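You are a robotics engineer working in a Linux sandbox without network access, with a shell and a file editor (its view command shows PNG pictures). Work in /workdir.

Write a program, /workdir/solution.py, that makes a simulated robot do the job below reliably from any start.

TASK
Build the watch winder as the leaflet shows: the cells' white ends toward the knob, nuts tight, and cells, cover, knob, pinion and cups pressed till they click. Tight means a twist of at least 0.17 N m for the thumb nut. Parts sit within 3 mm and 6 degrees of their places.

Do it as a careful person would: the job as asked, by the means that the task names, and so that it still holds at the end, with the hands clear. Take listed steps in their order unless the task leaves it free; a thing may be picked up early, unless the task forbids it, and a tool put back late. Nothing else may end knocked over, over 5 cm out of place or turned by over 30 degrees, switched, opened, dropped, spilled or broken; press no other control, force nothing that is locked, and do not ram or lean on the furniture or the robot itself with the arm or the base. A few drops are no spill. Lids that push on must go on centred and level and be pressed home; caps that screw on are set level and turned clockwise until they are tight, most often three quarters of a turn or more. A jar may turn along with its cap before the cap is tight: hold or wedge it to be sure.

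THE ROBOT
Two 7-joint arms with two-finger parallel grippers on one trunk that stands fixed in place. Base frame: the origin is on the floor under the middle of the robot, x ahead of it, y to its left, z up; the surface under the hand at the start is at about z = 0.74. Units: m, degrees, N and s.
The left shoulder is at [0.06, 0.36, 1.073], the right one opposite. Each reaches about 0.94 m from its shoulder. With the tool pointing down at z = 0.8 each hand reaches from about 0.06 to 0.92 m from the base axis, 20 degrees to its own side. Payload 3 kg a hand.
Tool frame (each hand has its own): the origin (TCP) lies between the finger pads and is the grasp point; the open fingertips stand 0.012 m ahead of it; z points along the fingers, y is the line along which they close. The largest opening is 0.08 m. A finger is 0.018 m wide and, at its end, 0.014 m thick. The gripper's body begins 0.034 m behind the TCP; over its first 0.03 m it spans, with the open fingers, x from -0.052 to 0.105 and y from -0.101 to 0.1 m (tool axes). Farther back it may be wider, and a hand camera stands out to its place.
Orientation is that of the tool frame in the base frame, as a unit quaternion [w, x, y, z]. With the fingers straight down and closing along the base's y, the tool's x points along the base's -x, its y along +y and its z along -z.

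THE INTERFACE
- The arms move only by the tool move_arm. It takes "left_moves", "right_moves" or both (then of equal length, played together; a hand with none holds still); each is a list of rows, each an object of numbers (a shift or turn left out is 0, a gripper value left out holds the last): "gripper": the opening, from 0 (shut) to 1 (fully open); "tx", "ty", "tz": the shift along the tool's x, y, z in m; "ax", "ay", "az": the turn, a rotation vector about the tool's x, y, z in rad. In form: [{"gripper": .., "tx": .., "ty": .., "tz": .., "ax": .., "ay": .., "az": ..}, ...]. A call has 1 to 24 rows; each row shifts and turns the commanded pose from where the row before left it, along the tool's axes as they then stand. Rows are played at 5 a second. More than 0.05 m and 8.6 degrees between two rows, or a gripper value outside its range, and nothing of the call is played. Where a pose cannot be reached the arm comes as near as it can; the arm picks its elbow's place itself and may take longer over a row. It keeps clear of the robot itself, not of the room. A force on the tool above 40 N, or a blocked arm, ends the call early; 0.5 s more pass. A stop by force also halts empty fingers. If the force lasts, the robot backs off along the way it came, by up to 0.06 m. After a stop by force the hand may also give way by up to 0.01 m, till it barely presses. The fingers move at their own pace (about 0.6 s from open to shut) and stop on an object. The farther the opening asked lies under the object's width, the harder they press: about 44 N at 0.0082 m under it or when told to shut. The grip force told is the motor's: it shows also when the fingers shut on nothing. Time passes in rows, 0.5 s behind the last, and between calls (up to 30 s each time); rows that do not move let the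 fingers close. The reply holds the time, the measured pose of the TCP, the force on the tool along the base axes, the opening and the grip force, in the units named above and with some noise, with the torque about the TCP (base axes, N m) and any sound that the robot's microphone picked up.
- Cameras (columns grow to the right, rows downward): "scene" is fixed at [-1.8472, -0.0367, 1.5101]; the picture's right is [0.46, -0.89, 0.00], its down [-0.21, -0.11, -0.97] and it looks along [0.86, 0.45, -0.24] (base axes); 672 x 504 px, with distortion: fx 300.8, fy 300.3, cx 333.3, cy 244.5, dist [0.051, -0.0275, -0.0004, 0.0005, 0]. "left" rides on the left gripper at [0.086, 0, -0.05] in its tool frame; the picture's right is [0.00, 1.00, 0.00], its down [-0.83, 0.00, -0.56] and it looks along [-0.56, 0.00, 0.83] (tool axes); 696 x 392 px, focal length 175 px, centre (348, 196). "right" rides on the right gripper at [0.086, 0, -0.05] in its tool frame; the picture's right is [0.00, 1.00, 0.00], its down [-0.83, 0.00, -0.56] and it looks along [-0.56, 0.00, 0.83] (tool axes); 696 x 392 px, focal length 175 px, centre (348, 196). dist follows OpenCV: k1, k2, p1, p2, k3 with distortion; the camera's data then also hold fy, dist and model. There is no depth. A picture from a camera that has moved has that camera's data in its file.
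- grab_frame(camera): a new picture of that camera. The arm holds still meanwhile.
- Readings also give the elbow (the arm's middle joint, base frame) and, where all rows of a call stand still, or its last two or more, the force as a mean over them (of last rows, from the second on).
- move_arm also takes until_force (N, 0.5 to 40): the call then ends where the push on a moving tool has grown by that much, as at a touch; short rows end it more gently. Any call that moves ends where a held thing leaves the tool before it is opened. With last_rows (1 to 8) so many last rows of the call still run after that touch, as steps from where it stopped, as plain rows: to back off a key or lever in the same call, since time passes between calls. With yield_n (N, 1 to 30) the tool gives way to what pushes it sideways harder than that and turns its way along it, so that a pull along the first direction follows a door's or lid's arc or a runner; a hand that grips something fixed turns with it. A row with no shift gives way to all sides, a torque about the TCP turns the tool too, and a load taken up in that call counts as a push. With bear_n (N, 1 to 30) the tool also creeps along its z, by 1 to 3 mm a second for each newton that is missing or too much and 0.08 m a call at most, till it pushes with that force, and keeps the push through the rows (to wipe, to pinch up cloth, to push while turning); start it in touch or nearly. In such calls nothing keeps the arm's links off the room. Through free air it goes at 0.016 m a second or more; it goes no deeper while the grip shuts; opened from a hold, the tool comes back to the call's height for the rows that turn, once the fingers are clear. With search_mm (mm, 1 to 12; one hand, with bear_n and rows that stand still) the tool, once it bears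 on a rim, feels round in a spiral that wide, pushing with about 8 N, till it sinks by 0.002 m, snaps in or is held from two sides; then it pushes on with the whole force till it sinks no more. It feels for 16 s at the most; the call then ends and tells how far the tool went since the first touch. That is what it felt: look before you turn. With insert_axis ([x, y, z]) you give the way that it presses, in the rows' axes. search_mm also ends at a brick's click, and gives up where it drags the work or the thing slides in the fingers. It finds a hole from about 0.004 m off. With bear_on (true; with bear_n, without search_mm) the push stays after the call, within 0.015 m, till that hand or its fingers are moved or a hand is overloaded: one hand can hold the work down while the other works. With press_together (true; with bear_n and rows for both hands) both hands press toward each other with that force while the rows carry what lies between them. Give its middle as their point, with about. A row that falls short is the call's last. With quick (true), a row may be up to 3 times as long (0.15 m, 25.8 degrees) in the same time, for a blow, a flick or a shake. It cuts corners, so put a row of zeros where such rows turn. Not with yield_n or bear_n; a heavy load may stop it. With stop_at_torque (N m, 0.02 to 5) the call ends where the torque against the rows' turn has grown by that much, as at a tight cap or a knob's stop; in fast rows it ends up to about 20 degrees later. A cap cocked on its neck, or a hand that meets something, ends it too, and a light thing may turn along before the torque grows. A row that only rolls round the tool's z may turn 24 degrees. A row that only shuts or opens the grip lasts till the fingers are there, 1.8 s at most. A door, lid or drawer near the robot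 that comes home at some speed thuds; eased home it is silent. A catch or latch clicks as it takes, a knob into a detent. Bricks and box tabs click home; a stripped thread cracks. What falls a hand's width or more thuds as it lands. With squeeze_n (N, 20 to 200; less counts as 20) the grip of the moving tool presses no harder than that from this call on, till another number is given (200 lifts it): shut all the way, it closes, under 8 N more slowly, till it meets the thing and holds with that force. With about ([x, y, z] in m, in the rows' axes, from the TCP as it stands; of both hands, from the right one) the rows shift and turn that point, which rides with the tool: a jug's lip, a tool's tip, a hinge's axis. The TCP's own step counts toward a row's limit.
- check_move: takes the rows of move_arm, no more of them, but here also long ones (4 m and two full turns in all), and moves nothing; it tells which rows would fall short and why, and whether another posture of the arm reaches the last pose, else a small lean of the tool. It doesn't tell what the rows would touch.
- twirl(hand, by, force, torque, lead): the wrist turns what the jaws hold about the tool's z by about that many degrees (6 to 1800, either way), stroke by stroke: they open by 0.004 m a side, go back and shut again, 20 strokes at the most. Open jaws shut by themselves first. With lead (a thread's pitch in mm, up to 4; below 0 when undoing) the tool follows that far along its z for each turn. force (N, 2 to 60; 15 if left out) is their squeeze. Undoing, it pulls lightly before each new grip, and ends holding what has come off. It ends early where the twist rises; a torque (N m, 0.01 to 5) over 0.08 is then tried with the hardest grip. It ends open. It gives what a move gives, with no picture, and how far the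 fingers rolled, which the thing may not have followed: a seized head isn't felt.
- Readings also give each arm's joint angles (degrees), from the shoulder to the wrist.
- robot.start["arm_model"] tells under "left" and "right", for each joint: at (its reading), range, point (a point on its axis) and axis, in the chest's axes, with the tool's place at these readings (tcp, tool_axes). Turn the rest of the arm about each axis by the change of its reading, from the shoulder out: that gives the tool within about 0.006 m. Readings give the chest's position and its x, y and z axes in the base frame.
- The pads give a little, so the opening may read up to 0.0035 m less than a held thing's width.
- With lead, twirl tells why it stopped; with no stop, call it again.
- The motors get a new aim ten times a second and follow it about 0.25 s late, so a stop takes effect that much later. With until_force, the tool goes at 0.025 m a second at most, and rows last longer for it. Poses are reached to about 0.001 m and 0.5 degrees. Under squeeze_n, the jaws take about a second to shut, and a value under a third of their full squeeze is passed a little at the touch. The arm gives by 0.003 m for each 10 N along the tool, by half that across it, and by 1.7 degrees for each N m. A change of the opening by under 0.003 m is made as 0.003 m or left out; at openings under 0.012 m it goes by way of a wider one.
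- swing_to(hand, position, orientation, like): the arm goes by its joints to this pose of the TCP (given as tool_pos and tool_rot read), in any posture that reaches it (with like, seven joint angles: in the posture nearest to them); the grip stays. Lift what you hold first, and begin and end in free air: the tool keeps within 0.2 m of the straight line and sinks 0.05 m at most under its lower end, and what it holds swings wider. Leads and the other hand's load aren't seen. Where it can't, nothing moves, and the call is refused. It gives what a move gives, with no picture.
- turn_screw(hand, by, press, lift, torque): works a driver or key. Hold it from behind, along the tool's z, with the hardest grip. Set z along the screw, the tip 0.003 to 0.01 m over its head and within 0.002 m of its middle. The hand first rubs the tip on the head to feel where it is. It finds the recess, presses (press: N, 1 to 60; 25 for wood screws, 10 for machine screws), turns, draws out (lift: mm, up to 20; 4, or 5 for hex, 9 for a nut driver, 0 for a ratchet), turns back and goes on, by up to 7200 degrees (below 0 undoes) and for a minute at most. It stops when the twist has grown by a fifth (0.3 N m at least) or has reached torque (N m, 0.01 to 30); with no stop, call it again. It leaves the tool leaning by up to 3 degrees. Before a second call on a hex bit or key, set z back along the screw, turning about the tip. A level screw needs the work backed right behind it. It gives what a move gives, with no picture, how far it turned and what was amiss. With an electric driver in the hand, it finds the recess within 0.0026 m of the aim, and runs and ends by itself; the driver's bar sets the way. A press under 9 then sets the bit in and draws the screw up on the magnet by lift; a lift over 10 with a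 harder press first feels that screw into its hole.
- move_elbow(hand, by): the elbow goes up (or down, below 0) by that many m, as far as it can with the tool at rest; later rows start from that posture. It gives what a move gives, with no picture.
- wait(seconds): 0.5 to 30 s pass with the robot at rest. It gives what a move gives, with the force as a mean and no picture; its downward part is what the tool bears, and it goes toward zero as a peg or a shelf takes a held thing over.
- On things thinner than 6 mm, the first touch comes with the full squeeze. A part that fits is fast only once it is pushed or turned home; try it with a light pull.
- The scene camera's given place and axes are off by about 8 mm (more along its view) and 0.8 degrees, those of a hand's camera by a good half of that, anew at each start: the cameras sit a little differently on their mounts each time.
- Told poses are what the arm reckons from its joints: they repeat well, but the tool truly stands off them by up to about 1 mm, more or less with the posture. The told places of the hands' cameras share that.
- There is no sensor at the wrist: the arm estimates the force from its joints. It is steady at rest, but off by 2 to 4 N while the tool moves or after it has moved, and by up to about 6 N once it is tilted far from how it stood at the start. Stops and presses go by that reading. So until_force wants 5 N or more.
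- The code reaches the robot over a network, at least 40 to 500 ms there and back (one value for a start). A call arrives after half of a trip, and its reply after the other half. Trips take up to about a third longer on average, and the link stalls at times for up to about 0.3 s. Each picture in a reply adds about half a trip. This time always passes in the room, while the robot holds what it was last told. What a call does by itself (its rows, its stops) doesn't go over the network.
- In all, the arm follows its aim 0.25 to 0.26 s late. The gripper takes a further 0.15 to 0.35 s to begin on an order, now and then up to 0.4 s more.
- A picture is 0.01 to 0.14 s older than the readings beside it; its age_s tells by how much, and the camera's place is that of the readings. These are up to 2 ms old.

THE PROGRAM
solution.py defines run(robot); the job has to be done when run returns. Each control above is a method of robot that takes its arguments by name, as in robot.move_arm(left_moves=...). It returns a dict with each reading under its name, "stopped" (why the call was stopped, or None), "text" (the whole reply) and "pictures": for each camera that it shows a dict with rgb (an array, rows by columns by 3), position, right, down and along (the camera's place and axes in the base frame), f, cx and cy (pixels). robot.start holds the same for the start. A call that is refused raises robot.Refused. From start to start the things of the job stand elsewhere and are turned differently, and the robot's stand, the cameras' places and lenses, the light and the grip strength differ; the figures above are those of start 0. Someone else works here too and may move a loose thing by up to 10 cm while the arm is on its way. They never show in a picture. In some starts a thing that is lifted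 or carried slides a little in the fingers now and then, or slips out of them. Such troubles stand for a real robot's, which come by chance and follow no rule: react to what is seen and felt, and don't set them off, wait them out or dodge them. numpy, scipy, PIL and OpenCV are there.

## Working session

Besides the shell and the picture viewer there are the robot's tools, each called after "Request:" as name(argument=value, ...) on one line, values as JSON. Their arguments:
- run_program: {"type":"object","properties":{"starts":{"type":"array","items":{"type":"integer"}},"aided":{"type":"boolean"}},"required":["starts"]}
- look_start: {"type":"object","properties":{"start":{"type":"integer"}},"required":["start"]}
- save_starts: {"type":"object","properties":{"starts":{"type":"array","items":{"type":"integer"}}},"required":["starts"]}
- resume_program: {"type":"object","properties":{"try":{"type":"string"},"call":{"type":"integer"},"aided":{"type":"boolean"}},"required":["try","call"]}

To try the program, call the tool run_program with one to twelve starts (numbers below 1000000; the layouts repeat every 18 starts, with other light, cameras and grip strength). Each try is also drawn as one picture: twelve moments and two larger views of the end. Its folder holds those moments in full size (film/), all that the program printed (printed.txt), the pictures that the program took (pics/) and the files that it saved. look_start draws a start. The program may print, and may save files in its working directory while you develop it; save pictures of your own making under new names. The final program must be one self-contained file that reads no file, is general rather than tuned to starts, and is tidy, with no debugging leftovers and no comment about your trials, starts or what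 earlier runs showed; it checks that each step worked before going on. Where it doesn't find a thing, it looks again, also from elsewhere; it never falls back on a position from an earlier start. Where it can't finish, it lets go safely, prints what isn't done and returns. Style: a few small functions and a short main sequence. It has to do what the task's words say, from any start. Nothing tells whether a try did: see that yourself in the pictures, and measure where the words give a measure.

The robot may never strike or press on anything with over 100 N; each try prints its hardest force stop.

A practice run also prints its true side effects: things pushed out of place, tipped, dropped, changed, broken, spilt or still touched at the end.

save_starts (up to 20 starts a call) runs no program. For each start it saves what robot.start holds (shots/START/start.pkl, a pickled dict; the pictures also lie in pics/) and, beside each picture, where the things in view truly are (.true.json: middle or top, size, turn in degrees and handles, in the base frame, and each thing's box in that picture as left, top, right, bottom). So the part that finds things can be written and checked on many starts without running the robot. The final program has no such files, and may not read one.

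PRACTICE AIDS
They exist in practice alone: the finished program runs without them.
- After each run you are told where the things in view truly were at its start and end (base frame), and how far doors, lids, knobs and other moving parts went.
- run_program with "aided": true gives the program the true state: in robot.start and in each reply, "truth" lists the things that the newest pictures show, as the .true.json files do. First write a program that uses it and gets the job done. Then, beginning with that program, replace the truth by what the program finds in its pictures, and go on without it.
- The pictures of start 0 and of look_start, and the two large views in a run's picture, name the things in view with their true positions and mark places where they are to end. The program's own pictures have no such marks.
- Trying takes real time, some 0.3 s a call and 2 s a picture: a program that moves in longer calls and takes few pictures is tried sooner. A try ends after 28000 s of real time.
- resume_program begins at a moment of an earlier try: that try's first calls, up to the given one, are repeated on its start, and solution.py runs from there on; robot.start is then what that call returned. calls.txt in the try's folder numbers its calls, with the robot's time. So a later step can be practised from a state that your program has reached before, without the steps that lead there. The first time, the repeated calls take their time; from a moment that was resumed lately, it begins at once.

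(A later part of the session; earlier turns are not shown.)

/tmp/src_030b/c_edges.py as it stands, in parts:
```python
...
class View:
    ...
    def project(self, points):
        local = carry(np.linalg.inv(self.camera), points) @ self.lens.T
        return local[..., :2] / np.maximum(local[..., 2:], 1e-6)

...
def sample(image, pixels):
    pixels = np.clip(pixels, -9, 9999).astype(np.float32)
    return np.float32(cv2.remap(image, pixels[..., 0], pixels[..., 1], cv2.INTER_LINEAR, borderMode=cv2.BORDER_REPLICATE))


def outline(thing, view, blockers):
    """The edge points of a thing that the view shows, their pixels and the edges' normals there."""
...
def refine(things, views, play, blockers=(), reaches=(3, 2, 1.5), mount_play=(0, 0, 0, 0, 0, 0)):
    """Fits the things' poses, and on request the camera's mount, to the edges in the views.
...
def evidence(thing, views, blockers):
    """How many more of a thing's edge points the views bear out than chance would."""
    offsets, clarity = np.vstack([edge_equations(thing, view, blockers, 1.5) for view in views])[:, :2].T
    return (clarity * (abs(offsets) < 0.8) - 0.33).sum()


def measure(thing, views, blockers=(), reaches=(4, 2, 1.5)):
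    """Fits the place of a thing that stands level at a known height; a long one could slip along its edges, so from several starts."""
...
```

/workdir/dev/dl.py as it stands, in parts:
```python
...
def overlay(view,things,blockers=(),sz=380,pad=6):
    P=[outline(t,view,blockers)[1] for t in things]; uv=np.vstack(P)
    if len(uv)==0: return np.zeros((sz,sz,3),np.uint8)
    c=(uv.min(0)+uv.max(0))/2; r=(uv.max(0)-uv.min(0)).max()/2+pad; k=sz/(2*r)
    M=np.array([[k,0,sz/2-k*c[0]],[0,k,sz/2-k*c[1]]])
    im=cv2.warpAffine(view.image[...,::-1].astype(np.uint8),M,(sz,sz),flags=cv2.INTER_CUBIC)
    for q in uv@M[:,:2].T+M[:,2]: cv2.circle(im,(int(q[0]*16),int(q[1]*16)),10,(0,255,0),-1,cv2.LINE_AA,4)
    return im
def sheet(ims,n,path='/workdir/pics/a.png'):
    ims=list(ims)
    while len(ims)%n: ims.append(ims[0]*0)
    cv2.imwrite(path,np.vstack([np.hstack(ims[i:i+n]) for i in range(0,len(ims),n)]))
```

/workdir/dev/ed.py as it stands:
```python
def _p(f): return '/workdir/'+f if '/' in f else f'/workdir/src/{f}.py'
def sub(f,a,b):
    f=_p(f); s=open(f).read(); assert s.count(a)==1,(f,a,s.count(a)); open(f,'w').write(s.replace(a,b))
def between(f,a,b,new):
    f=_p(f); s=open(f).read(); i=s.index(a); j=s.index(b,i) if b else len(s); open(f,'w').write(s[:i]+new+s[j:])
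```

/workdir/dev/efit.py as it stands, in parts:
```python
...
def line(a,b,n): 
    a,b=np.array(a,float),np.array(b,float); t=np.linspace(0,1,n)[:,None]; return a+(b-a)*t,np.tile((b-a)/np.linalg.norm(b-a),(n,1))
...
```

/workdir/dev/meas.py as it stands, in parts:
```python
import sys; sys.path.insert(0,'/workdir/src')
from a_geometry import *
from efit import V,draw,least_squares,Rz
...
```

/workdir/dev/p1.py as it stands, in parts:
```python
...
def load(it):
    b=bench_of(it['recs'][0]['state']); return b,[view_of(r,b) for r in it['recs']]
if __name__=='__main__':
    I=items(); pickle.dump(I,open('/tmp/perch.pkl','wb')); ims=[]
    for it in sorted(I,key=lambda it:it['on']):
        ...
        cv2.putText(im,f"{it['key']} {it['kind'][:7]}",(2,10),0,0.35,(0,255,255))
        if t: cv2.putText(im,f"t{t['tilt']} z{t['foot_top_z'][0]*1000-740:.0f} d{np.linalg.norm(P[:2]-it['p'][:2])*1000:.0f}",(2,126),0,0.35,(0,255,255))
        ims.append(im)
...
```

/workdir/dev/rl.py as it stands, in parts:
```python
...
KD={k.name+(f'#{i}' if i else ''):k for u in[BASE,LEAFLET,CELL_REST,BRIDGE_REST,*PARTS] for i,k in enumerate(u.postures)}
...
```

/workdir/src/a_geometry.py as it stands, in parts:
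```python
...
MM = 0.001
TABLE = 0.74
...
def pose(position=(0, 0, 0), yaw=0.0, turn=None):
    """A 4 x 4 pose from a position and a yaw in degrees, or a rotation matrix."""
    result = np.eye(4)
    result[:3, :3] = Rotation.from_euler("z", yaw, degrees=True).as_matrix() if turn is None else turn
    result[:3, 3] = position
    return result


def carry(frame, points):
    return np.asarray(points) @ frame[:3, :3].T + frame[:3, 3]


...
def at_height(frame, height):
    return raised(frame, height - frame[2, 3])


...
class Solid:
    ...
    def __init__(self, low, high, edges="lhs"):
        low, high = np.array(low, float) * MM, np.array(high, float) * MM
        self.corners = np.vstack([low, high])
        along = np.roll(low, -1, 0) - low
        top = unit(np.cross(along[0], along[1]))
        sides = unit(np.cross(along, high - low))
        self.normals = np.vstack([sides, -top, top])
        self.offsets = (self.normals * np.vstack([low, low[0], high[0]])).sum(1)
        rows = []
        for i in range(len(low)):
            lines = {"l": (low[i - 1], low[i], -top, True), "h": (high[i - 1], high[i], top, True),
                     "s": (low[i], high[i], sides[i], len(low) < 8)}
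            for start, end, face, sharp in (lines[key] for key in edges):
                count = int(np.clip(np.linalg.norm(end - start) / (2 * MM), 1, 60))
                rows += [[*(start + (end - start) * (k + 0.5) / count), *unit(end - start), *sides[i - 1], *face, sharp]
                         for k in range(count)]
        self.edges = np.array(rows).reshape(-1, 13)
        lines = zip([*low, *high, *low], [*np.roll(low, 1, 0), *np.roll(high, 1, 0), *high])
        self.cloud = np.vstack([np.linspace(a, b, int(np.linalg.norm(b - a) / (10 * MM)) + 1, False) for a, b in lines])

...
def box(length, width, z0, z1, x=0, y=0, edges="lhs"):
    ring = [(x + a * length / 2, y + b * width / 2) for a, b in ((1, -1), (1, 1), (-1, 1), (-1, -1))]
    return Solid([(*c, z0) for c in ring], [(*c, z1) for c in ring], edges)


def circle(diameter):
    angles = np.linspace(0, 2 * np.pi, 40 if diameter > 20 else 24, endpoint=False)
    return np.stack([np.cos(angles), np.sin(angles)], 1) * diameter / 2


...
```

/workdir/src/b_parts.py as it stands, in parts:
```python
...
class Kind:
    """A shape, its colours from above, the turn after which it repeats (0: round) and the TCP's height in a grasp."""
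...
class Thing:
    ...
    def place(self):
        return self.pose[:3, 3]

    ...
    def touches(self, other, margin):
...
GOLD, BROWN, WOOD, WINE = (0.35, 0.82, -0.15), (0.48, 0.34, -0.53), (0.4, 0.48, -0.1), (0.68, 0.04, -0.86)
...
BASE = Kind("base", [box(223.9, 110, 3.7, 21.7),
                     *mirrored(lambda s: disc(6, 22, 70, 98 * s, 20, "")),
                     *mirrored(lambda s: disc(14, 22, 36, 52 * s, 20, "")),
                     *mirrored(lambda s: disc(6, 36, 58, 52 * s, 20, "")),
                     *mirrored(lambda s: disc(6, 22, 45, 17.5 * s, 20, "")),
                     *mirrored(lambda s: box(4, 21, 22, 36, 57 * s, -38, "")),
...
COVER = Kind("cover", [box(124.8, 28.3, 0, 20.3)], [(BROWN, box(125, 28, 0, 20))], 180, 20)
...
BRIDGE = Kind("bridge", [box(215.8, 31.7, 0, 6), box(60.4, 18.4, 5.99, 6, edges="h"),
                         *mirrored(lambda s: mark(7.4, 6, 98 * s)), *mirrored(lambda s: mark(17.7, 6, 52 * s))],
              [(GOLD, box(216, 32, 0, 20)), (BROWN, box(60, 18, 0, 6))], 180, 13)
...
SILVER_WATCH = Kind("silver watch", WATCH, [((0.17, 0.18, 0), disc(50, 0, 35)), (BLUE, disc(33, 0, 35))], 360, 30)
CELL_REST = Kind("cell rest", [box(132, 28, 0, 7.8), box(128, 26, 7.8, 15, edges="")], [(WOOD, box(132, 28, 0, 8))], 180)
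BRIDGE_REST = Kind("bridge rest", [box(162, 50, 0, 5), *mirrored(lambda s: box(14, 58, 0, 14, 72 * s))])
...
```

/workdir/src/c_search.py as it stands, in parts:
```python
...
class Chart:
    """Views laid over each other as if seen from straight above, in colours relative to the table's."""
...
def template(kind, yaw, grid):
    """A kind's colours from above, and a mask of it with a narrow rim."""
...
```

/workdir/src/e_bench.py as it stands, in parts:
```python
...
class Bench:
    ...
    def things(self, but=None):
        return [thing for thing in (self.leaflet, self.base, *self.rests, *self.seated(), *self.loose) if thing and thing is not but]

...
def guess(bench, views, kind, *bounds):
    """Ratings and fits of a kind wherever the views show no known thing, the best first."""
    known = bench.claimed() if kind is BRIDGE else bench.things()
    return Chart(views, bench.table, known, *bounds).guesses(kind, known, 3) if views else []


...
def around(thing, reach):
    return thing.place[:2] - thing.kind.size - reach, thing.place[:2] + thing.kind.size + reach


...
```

View /workdir/pics/a.png

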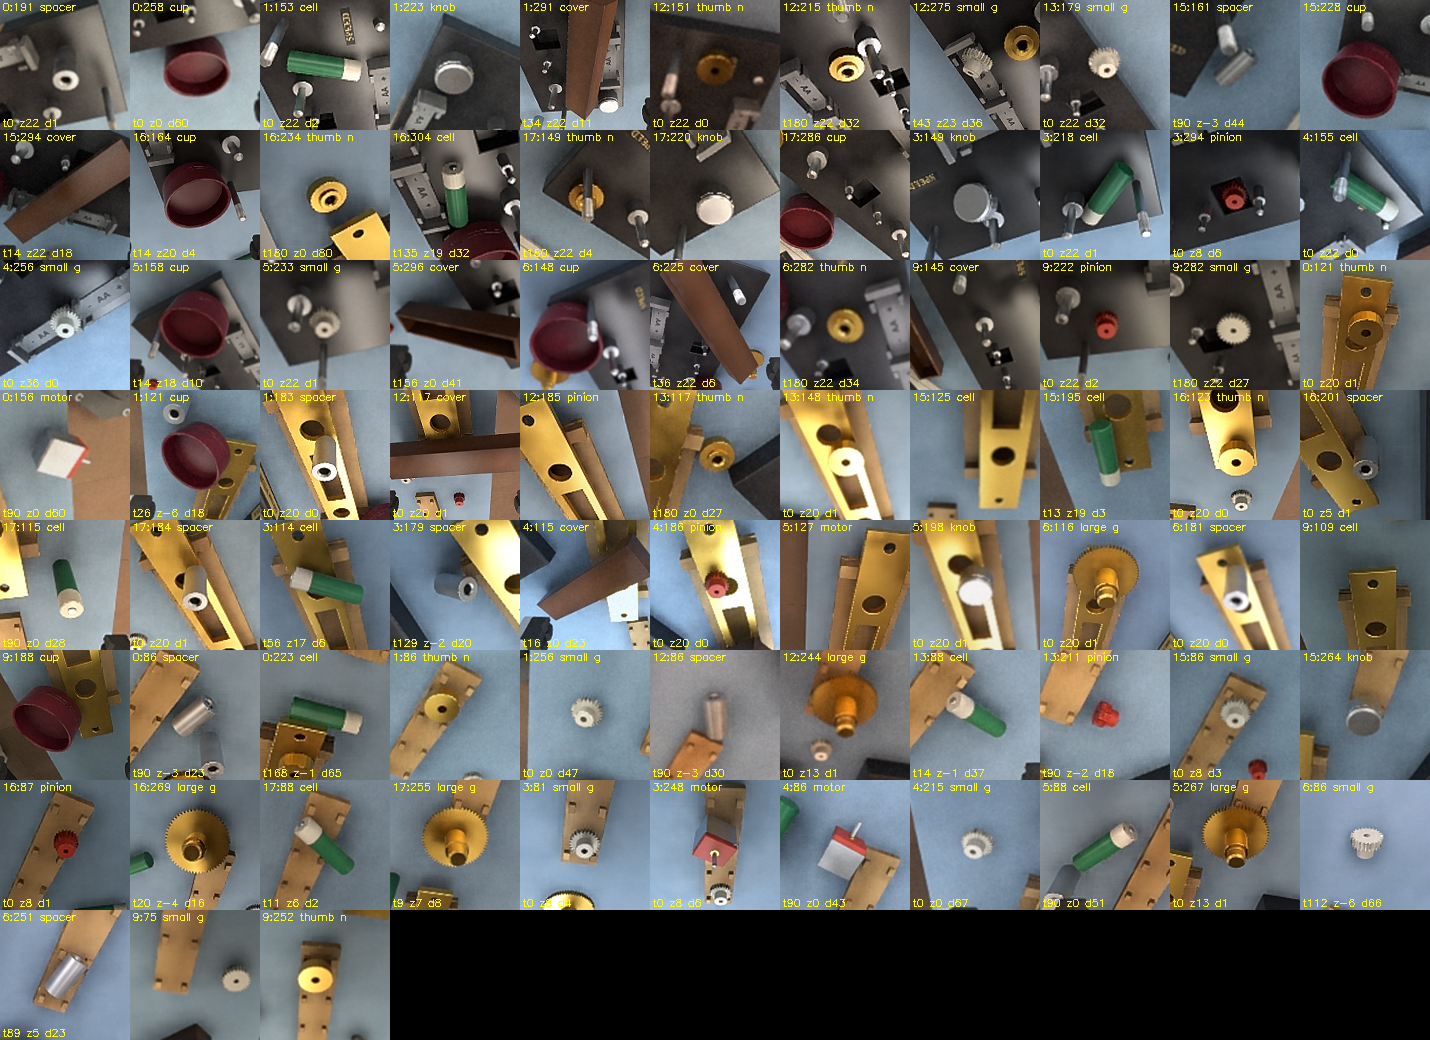

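```bash
cd /workdir/dev; cat > p2.py <<'E'
from p1 import *
I=pickle.load(open('/tmp/perch.pkl','rb')); ims=[]
for key in ('3:81','16:87','17:88','9:75','1:86'):
    it=[i for i in I if i['key']==key][0]; b,V=load(it); r=[t for t in b.rests if t.kind is CELL_REST][0]
    print(key,measure(r,V),[t for rec in it['recs'] for t in rec['truth'] if 'cell rest' in t['name']][:1])
    gx,gy=np.meshgrid(np.arange(-80,80,0.2),np.arange(-20,20,0.2)); P=np.stack([gx,gy,gx*0+13],-1)*MM
    im=np.uint8(np.mean([sample(v.image,v.project(carry(r.pose,P))) for v in V],0))[...,::-1].copy()
    for x in range(-70,71,10): cv2.line(im,((x+80)*5,0),((x+80)*5,12),(0,255,0)); cv2.putText(im,str(x),((x+80)*5-8,24),0,0.35,(0,255,0))
    for y in (-10,0,10): cv2.line(im,(0,(y+20)*5),(30,(y+20)*5),(0,255,0))
    ims.append(im)
sheet(ims[:4],1)
E
python3 p2.py
```

```text
3:81 0.9637176070213318 []
16:87 0.9316616905399375 []
17:88 0.7942915365549362 []
9:75 0.9065483196028348 []
1:86 0.8598434369279337 []
```

View /workdir/pics/a.png

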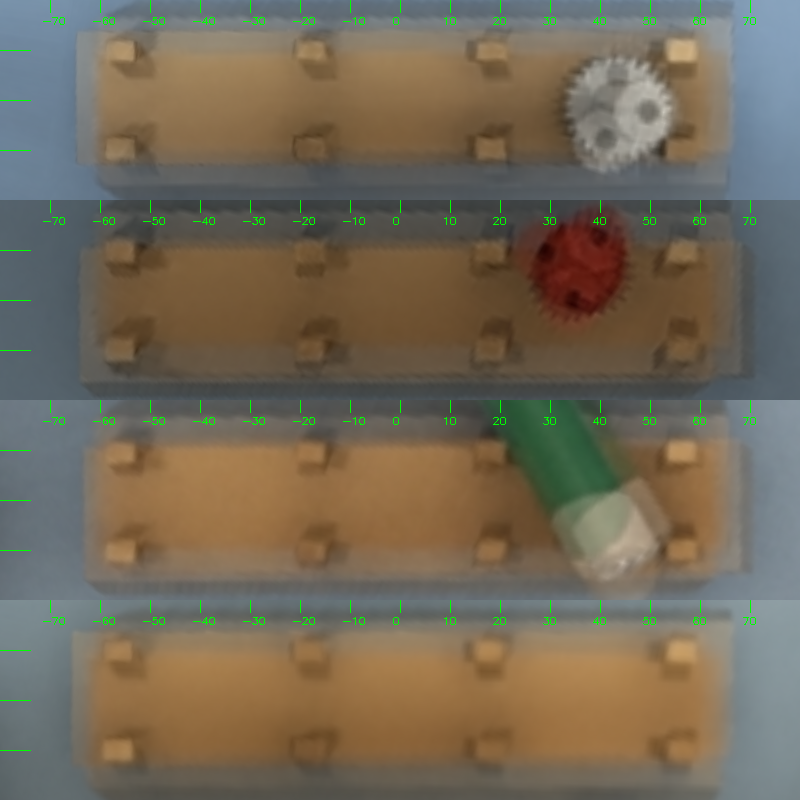

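```bash
cd /workdir/dev; python3 - <<'E'
from ed import *
sub('b_parts','CELL_REST = Kind("cell rest", [box(132, 28, 0, 7.8), box(128, 26, 7.8, 15, edges="")], [(WOOD, box(132, 28, 0, 8))], 180)',
'''CELL_REST = Kind("cell rest", [box(132, 28, 0, 7.8), *[box(6, 4, 7.8, 13, x, y, "") for x in (-56, -18, 18, 56) for y in (-9.7, 9.7)]],
                 [(WOOD, box(132, 28, 0, 8))], 180)''')
sub('a_geometry','''        self.cloud = np.vstack([np.linspace(a, b, int(np.linalg.norm(b - a) / (10 * MM)) + 1, False) for a, b in lines])''',
'''        self.cloud = np.vstack([self.corners.mean(0), *[np.linspace(a, b, int(np.linalg.norm(b - a) / (10 * MM)) + 1, False) for a, b in lines]])''')
E
cat > p3.py <<'E'
from p1 import *
from multiprocessing import Pool
I=[it for it in pickle.load(open('/tmp/perch.pkl','rb'))]
SUP=(BASE,CELL_REST,BRIDGE,BRIDGE_REST,COVER)
def matches(self,kind,claimed,count,level,rim):
    grid=1.5*MM if kind.round else np.clip(kind.size/20,3*MM,5*MM)
    height=kind.middle[2] if kind.tilt else kind.patches[0][1].corners[-1,2]
    colours=self.colours(height+level,grid)[0]*kind.stress
    planes,energy=cv2.split(colours),(colours**2).sum(2)
    best,turn=np.zeros((2,*energy.shape),np.float32)
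    for yaw in np.arange(0,1 if kind.round else kind.period,np.degrees(2*grid/kind.size)):
        paint,mask=template(kind,yaw,grid); paint=paint*kind.stress
        if not rim: mask=np.float32(abs(paint).sum(2)>0.5*abs(paint).sum(2)[abs(paint).sum(2)>0].mean())
        overlap=sum(cv2.filter2D(plane,-1,paint[...,c]) for c,plane in enumerate(planes))
        score=2*overlap/((paint**2).sum()+cv2.filter2D(energy,-1,mask))
        turn[score>best],best=yaw,np.maximum(best,score)
    for _ in range(count):
        for thing in claimed:
            hull=cv2.convexHull(np.int32((carry(thing.pose,thing.kind.corners)[:,:2]-self.low)/grid))
            cv2.polylines(cv2.fillConvexPoly(best,hull,0),[hull],True,0,int(np.ptp(kind.corners[:,1])*0.8/grid))
        row,column=np.unravel_index(best.argmax(),best.shape)
        claimed=[Thing(kind,pose((*(self.low+grid*np.array([column,row])),TABLE+level),turn[row,column]))]
        yield best[row,column],claimed[0]
def f(i):
    it=I[i]; b,V=load(it); kind=KD[it['kind']]; t0=time.time(); rng=np.random.default_rng(i)
    lost=Thing(kind,pose(it['p']+[*rng.normal(0,0.005,2),0])); bounds=around(lost,0.045); out=[]
    for r,t in guess(b,V,kind,*bounds)[:4]: out.append(dict(src='table',ev=r,k=kind.postures.index(t.kind),pose=t.pose))
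    t1=time.time()
    known=b.things(); sup=[o for o in known if o.kind in SUP and np.linalg.norm(carry(o.pose,o.kind.cloud)[:,:2]-lost.place[:2],axis=1).min()<0.06]
    others=[o for o in known if o not in sup]; ch=Chart(V,b.table,others,*bounds)
    for s in sup:
        level=s.place[2]+s.kind.solids[0].corners[-1,2]-TABLE
        for posture in kind.postures:
            middle=pose(posture.middle*(1,1,0))
            spots=[(f'rim{rim}.{k}',t) for rim in (1,0) for k,(_,t) in enumerate(list(matches(ch,posture,others,3,level,rim)))]
            if not posture.tilt and posture.round: spots+=[(f'seed{k}',Thing(posture,at_height(lost.pose@pose((*d,0)),TABLE+level))) for k,d in enumerate([(0,0),*circle(0.016)[::4]])]
            for src,spot in spots:
                for yaw in range(0,posture.period if posture.tilt%180 else 1,30):
                    trial=Thing(posture,spot.pose@middle@pose(yaw=yaw)@np.linalg.inv(middle))
                    refine([trial],V,(4,4,2,2,2,0 if posture.round else 10),known,(8,5,3))
                    refine([trial],V,(3,3,3,8,8,0 if posture.round else 5),known,(5,3,2,1.5))
                    out.append(dict(src=src,on=s.kind.name,ev=evidence(trial,V,known),k=kind.postures.index(posture),pose=trial.pose,
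                       pen=any(trial.touches(o,-3*MM) for o in known),near=any(trial.touches(o,3*MM) for o in sup),n=sum(len(outline(trial,v,known)[0]) for v in V)))
    return out,t1-t0,time.time()-t1
if __name__=='__main__':
    with Pool(2) as P: res=P.map(f,range(len(I)),1)
    pickle.dump(res,open('/tmp/p3.pkl','wb')); print(np.max([r[1:] for r in res],0))
E
export OMP_NUM_THREADS=1 OPENBLAS_NUM_THREADS=1; time python3 p3.py
```

```text
[ 8.23 28.88]
real	7m56.039s
user	15m40.504s
sys	0m0.399s
```

```bash
cd /workdir/dev; cat > p4.py <<'E'
from p3 import *
res=pickle.load(open('/tmp/p3.pkl','rb')); ims=[]
def err(it,c):
    k=KD[it['kind']]; P=k.postures[c['k']]; t=it['truth']
    if not t: return np.inf
    return np.linalg.norm(carry(c['pose'],P.middle)-t['centre'])*1000
if __name__=='__main__':
  for it,(g,*_) in sorted(zip(I,res),key=lambda p:p[0]['on']):
    g=sorted([c for c in g if c['src']=='table' or not c['pen'] and c['near']],key=lambda c:-c['ev']); t=it['truth']
    if not g: print(it['key'],it['kind'],'none'); continue
    c=g[0]; same=[x for x in g if x['k']==c['k'] and np.linalg.norm(x['pose'][:3,3]-c['pose'][:3,3])<0.002]; other=[x for x in g if np.linalg.norm(x['pose'][:2,3]-c['pose'][:2,3])>0.012]
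    print(f"{it['key']:7}{it['kind']:11}{it['on']:9} T", t and (t['tilt'],round(t['foot_top_z'][0]*1000-740)),f"-> k{c['k']} z{c['pose'][2,3]*1000-740:.0f} t{np.degrees(np.arccos(min(1,c['pose'][2,2]))):.0f} ev {c['ev']:.0f}/{c.get('n',0)} err {err(it,c):.0f} far {other[0]['ev'] if other else 0:.0f}",''.join(sorted({x['src'].replace('rim','r').replace('seed','s')[:4]+' ' for x in same})))
    b,V=load(it); im=overlay(V[len(V)//2],[Thing(KD[it['kind']].postures[c['k']],c['pose'])],b.things(),130,8); cv2.putText(im,f"{it['key']} {c['ev']:.0f}",(2,10),0,0.35,(0,255,255)); ims.append(im)
  sheet(ims,11)
E
python3 p4.py
```

```text
0:191  spacer     base      T (0, 22) -> k0 z23 t0 ev 99/263 err 1 far -1 r0.0 
0:258  cup        base      T (0, 0) -> k0 z0 t0 ev 263/0 err 1 far -59 tabl 
1:153  cell       base      T (0, 22) -> k0 z23 t2 ev 188/304 err 1 far -16 r0.0 r1.0 
1:223  knob       base      T None -> k0 z23 t1 ev 117/270 err inf far 26 r0.0 r1.0 s0 s1 s2 s3 
1:291 cover none
12:151 thumb nut  base      T (0, 22) -> k0 z22 t4 ev 75/271 err 1 far 6 r0.0 r1.0 s1 s2 
12:215 thumb nut  base      T (180, 22) -> k2 z22 t2 ev 170/416 err 1 far 4 r0.0 r1.0 
12:275 small gear base      T (43, 23) -> k1 z23 t8 ev 77/271 err 37 far 70 r1.2 
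13:179 small gear base      T (0, 22) -> k0 z22 t3 ev 142/272 err 0 far 30 r0.0 r1.0 
15:161 spacer     base      T (90, -3) -> k1 z0 t0 ev 59/0 err 0 far 21 tabl 
15:228 cup        base      T None -> k0 z29 t16 ev 268/646 err inf far -21 r0.0 r1.0 s0 s4 s6 
15:294 cover      base      T (14, 22) -> k0 z0 t0 ev -122/0 err 123 far 0 tabl 
16:164 cup        base      T (14, 20) -> k0 z28 t14 ev 324/631 err 1 far 16 r0.0 s0 s3 s4 
16:234 thumb nut  base      T (180, 0) -> k1 z0 t0 ev 59/0 err 8 far -5 tabl 
16:304 cell       base      T (135, 19) -> k0 z23 t0 ev 171/302 err 1 far 6 r0.0 r1.0 
17:149 thumb nut  base      T (180, 22) -> k2 z21 t2 ev 154/333 err 1 far 15 r0.0 r1.0 
17:220 knob       base      T None -> k0 z23 t0 ev 128/275 err inf far 29 r0.0 r1.1 s0 s1 s2 s3 s4 s5 s6 
17:286 cup        base      T None -> k0 z0 t0 ev 273/0 err inf far -45 tabl 
3:149  knob       base      T None -> k1 z30 t42 ev 102/362 err inf far 49 r0.0 
3:218  cell       base      T (0, 22) -> k0 z23 t5 ev 152/286 err 1 far -41 r0.0 
3:294  pinion     base      T (0, 8) -> k1 z20 t1 ev 45/284 err 77 far 40 r1.2 
4:155  cell       base      T (0, 22) -> k0 z23 t3 ev 143/307 err 1 far -24 r0.0 r1.0 
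4:256  small gear base      T (0, 36) -> k1 z24 t5 ev 68/274 err 10 far 55 r0.1 
5:158  cup        base      T (14, 18) -> k0 z28 t14 ev 205/635 err 0 far -43 r0.0 r1.0 s1 
5:233  small gear base      T (0, 22) -> k0 z22 t1 ev 103/270 err 1 far -26 r0.0 r1.2 s5 
5:296  cover      base      T (156, 0) -> k0 z0 t0 ev -84/0 err 165 far 0 tabl 
6:148  cup        base      T None -> k0 z22 t0 ev 132/620 err inf far -45 r0.0 r1.0 s0 s1 s6 
6:225 cover none
6:282  thumb nut  base      T (180, 22) -> k2 z21 t2 ev 109/396 err 1 far 11 r0.0 r1.0 
9:145  cover      base      T None -> k0 z0 t0 ev 340/0 err inf far -20 tabl 
9:222  pinion     base      T (0, 22) -> k0 z22 t1 ev 127/273 err 1 far -3 r0.0 r1.0 s0 s4 
9:282  small gear base      T (180, 22) -> k2 z22 t2 ev 104/247 err 1 far 31 r0.0 
0:121  thumb nut  bridge    T (0, 20) -> k0 z20 t1 ev 160/270 err 1 far 34 s0 s5 s6 
0:156  motor      bridge    T (90, 0) -> k2 z0 t0 ev 64/0 err 12 far 29 tabl 
1:121  cup        bridge    T (26, -6) -> k0 z12 t27 ev 275/620 err 1 far -46 r1.0 
1:183  spacer     bridge    T (0, 20) -> k0 z20 t1 ev 147/262 err 1 far 22 r0.0 r1.0 s0 s1 s6 
12:117 cover      bridge    T (0, 20) -> k0 z21 t1 ev 148/662 err 4 far 47 r0.0 
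12:185 pinion     bridge    T None -> k1 z-3 t2 ev 42/227 err inf far 35 r0.2 
13:117 thumb nut  bridge    T (180, 0) -> k2 z0 t0 ev 190/0 err 1 far 9 r1.0 tabl 
13:148 thumb nut  bridge    T (0, 20) -> k0 z20 t3 ev 93/270 err 1 far 31 s1 s2 
15:125 cell       bridge    T None -> k0 z2 t4 ev -35/118 err inf far -51 r0.0 
15:195 cell       bridge    T (13, 19) -> k0 z20 t1 ev 168/302 err 1 far -27 r0.0 r1.0 
16:123 thumb nut  bridge    T (0, 20) -> k0 z20 t0 ev 152/270 err 1 far 16 r0.2 s0 s3 s4 
16:201 spacer     bridge    T (0, 5) -> k0 z5 t1 ev 94/234 err 0 far 37 r0.0 r1.0 s0 s1 s6 
17:115 cell       bridge    T (90, 0) -> k0 z11 t1 ev 11/260 err 16 far -17 r0.1 
17:184 spacer     bridge    T (0, 20) -> k0 z21 t0 ev 153/263 err 1 far 45 r0.0 r1.0 s0 s2 s3 
3:114  cell       bridge    T (56, 17) -> k0 z20 t3 ev 170/319 err 1 far -31 r0.0 
3:179  spacer     bridge    T (129, -2) -> k1 z-5 t3 ev 4/102 err 103 far 2 r1.0 
4:115  cover      bridge    T (16, 0) -> k0 z20 t6 ev -69/611 err 40 far -78 r1.1 
4:186  pinion     bridge    T (0, 20) -> k0 z20 t1 ev 136/274 err 1 far 48 r0.0 s0 s1 s6 
5:127  motor      bridge    T None -> k0 z8 t4 ev 6/127 err inf far -12 r1.2 
5:198  knob       bridge    T (0, 20) -> k0 z20 t3 ev 81/256 err 0 far 17 r0.0 s0 s1 s2 
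6:116  large gear bridge    T (0, 20) -> k0 z21 t0 ev 127/320 err 1 far -4 r0.0 r1.0 s0 s1 s2 s6 
6:181  spacer     bridge    T (0, 20) -> k0 z21 t1 ev 112/262 err 1 far 27 r0.0 r1.0 s0 s4 s5 
9:109  cell       bridge    T None -> k0 z5 t8 ev 7/180 err inf far -25 r0.2 
9:188  cup        bridge    T None -> k0 z9 t19 ev 85/617 err inf far -56 r1.0 
0:86   spacer     cellrest  T (90, -3) -> k1 z0 t0 ev 38/0 err 5 far -1 tabl 
0:223  cell       cellrest  T (168, -1) -> k0 z0 t0 ev 148/0 err 0 far -48 tabl 
1:86   thumb nut  cellrest  T None -> k0 z8 t1 ev 136/270 err inf far -11 r0.0 
1:256  small gear cellrest  T (0, 0) -> k0 z0 t0 ev 140/0 err 1 far 0 tabl 
12:86  spacer     cellrest  T (90, -3) -> k1 z0 t0 ev 55/0 err 0 far -12 tabl 
12:244 large gear cellrest  T (0, 13) -> k0 z13 t1 ev 126/321 err 0 far -21 r0.0 r1.0 s0 s1 s2 
13:88  cell       cellrest  T (14, -1) -> k0 z5 t10 ev 176/307 err 2 far -45 r0.0 
13:211 pinion     cellrest  T (90, -2) -> k3 z0 t0 ev 126/0 err 1 far 27 tabl 
15:86  small gear cellrest  T (0, 8) -> k0 z8 t2 ev 147/269 err 0 far 26 r0.0 r1.2 s0 s4 s5 
15:264 knob       cellrest  T None -> k0 z13 t1 ev 112/270 err inf far -14 r0.0 r1.0 s4 s5 
16:87  pinion     cellrest  T (0, 8) -> k0 z8 t0 ev 147/272 err 1 far 23 r0.0 r1.0 s4 s5 
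16:269 large gear cellrest  T (20, -4) -> k0 z8 t20 ev 141/317 err 1 far -13 r0.0 r1.0 
17:88  cell       cellrest  T (11, 6) -> k0 z9 t1 ev 170/321 err 2 far -39 r0.0 
17:255 large gear cellrest  T (9, 7) -> k0 z12 t9 ev 130/321 err 1 far -16 r0.0 r1.0 s3 
3:81   small gear cellrest  T (0, 8) -> k0 z8 t1 ev 140/270 err 1 far 31 r0.0 s6 
3:248  motor      cellrest  T (0, 8) -> k0 z9 t4 ev 72/129 err 1 far -4 r0.0 r1.0 
4:86   motor      cellrest  T (90, 0) -> k2 z0 t1 ev 212/459 err 1 far -4 r0.0 
4:215  small gear cellrest  T (0, 0) -> k1 z0 t0 ev 53/0 err 6 far -4 tabl 
5:88   cell       cellrest  T (90, 0) -> k0 z0 t0 ev 157/0 err 1 far -45 tabl 
5:267  large gear cellrest  T (0, 13) -> k0 z14 t0 ev 121/319 err 1 far -6 r0.0 r1.0 s0 s1 s2 s3 s5 s6 
6:86   small gear cellrest  T (112, -6) -> k1 z8 t3 ev 22/273 err 87 far 12 r0.2 
6:251  spacer     cellrest  T (89, 5) -> k1 z7 t5 ev 46/294 err 1 far -8 r0.0 
9:75   small gear cellrest  T None -> k2 z0 t0 ev 121/0 err inf far 8 tabl 
9:252  thumb nut  cellrest  T None -> k0 z8 t3 ev 145/272 err inf far 17 r0.0 r1.0 s1 
```

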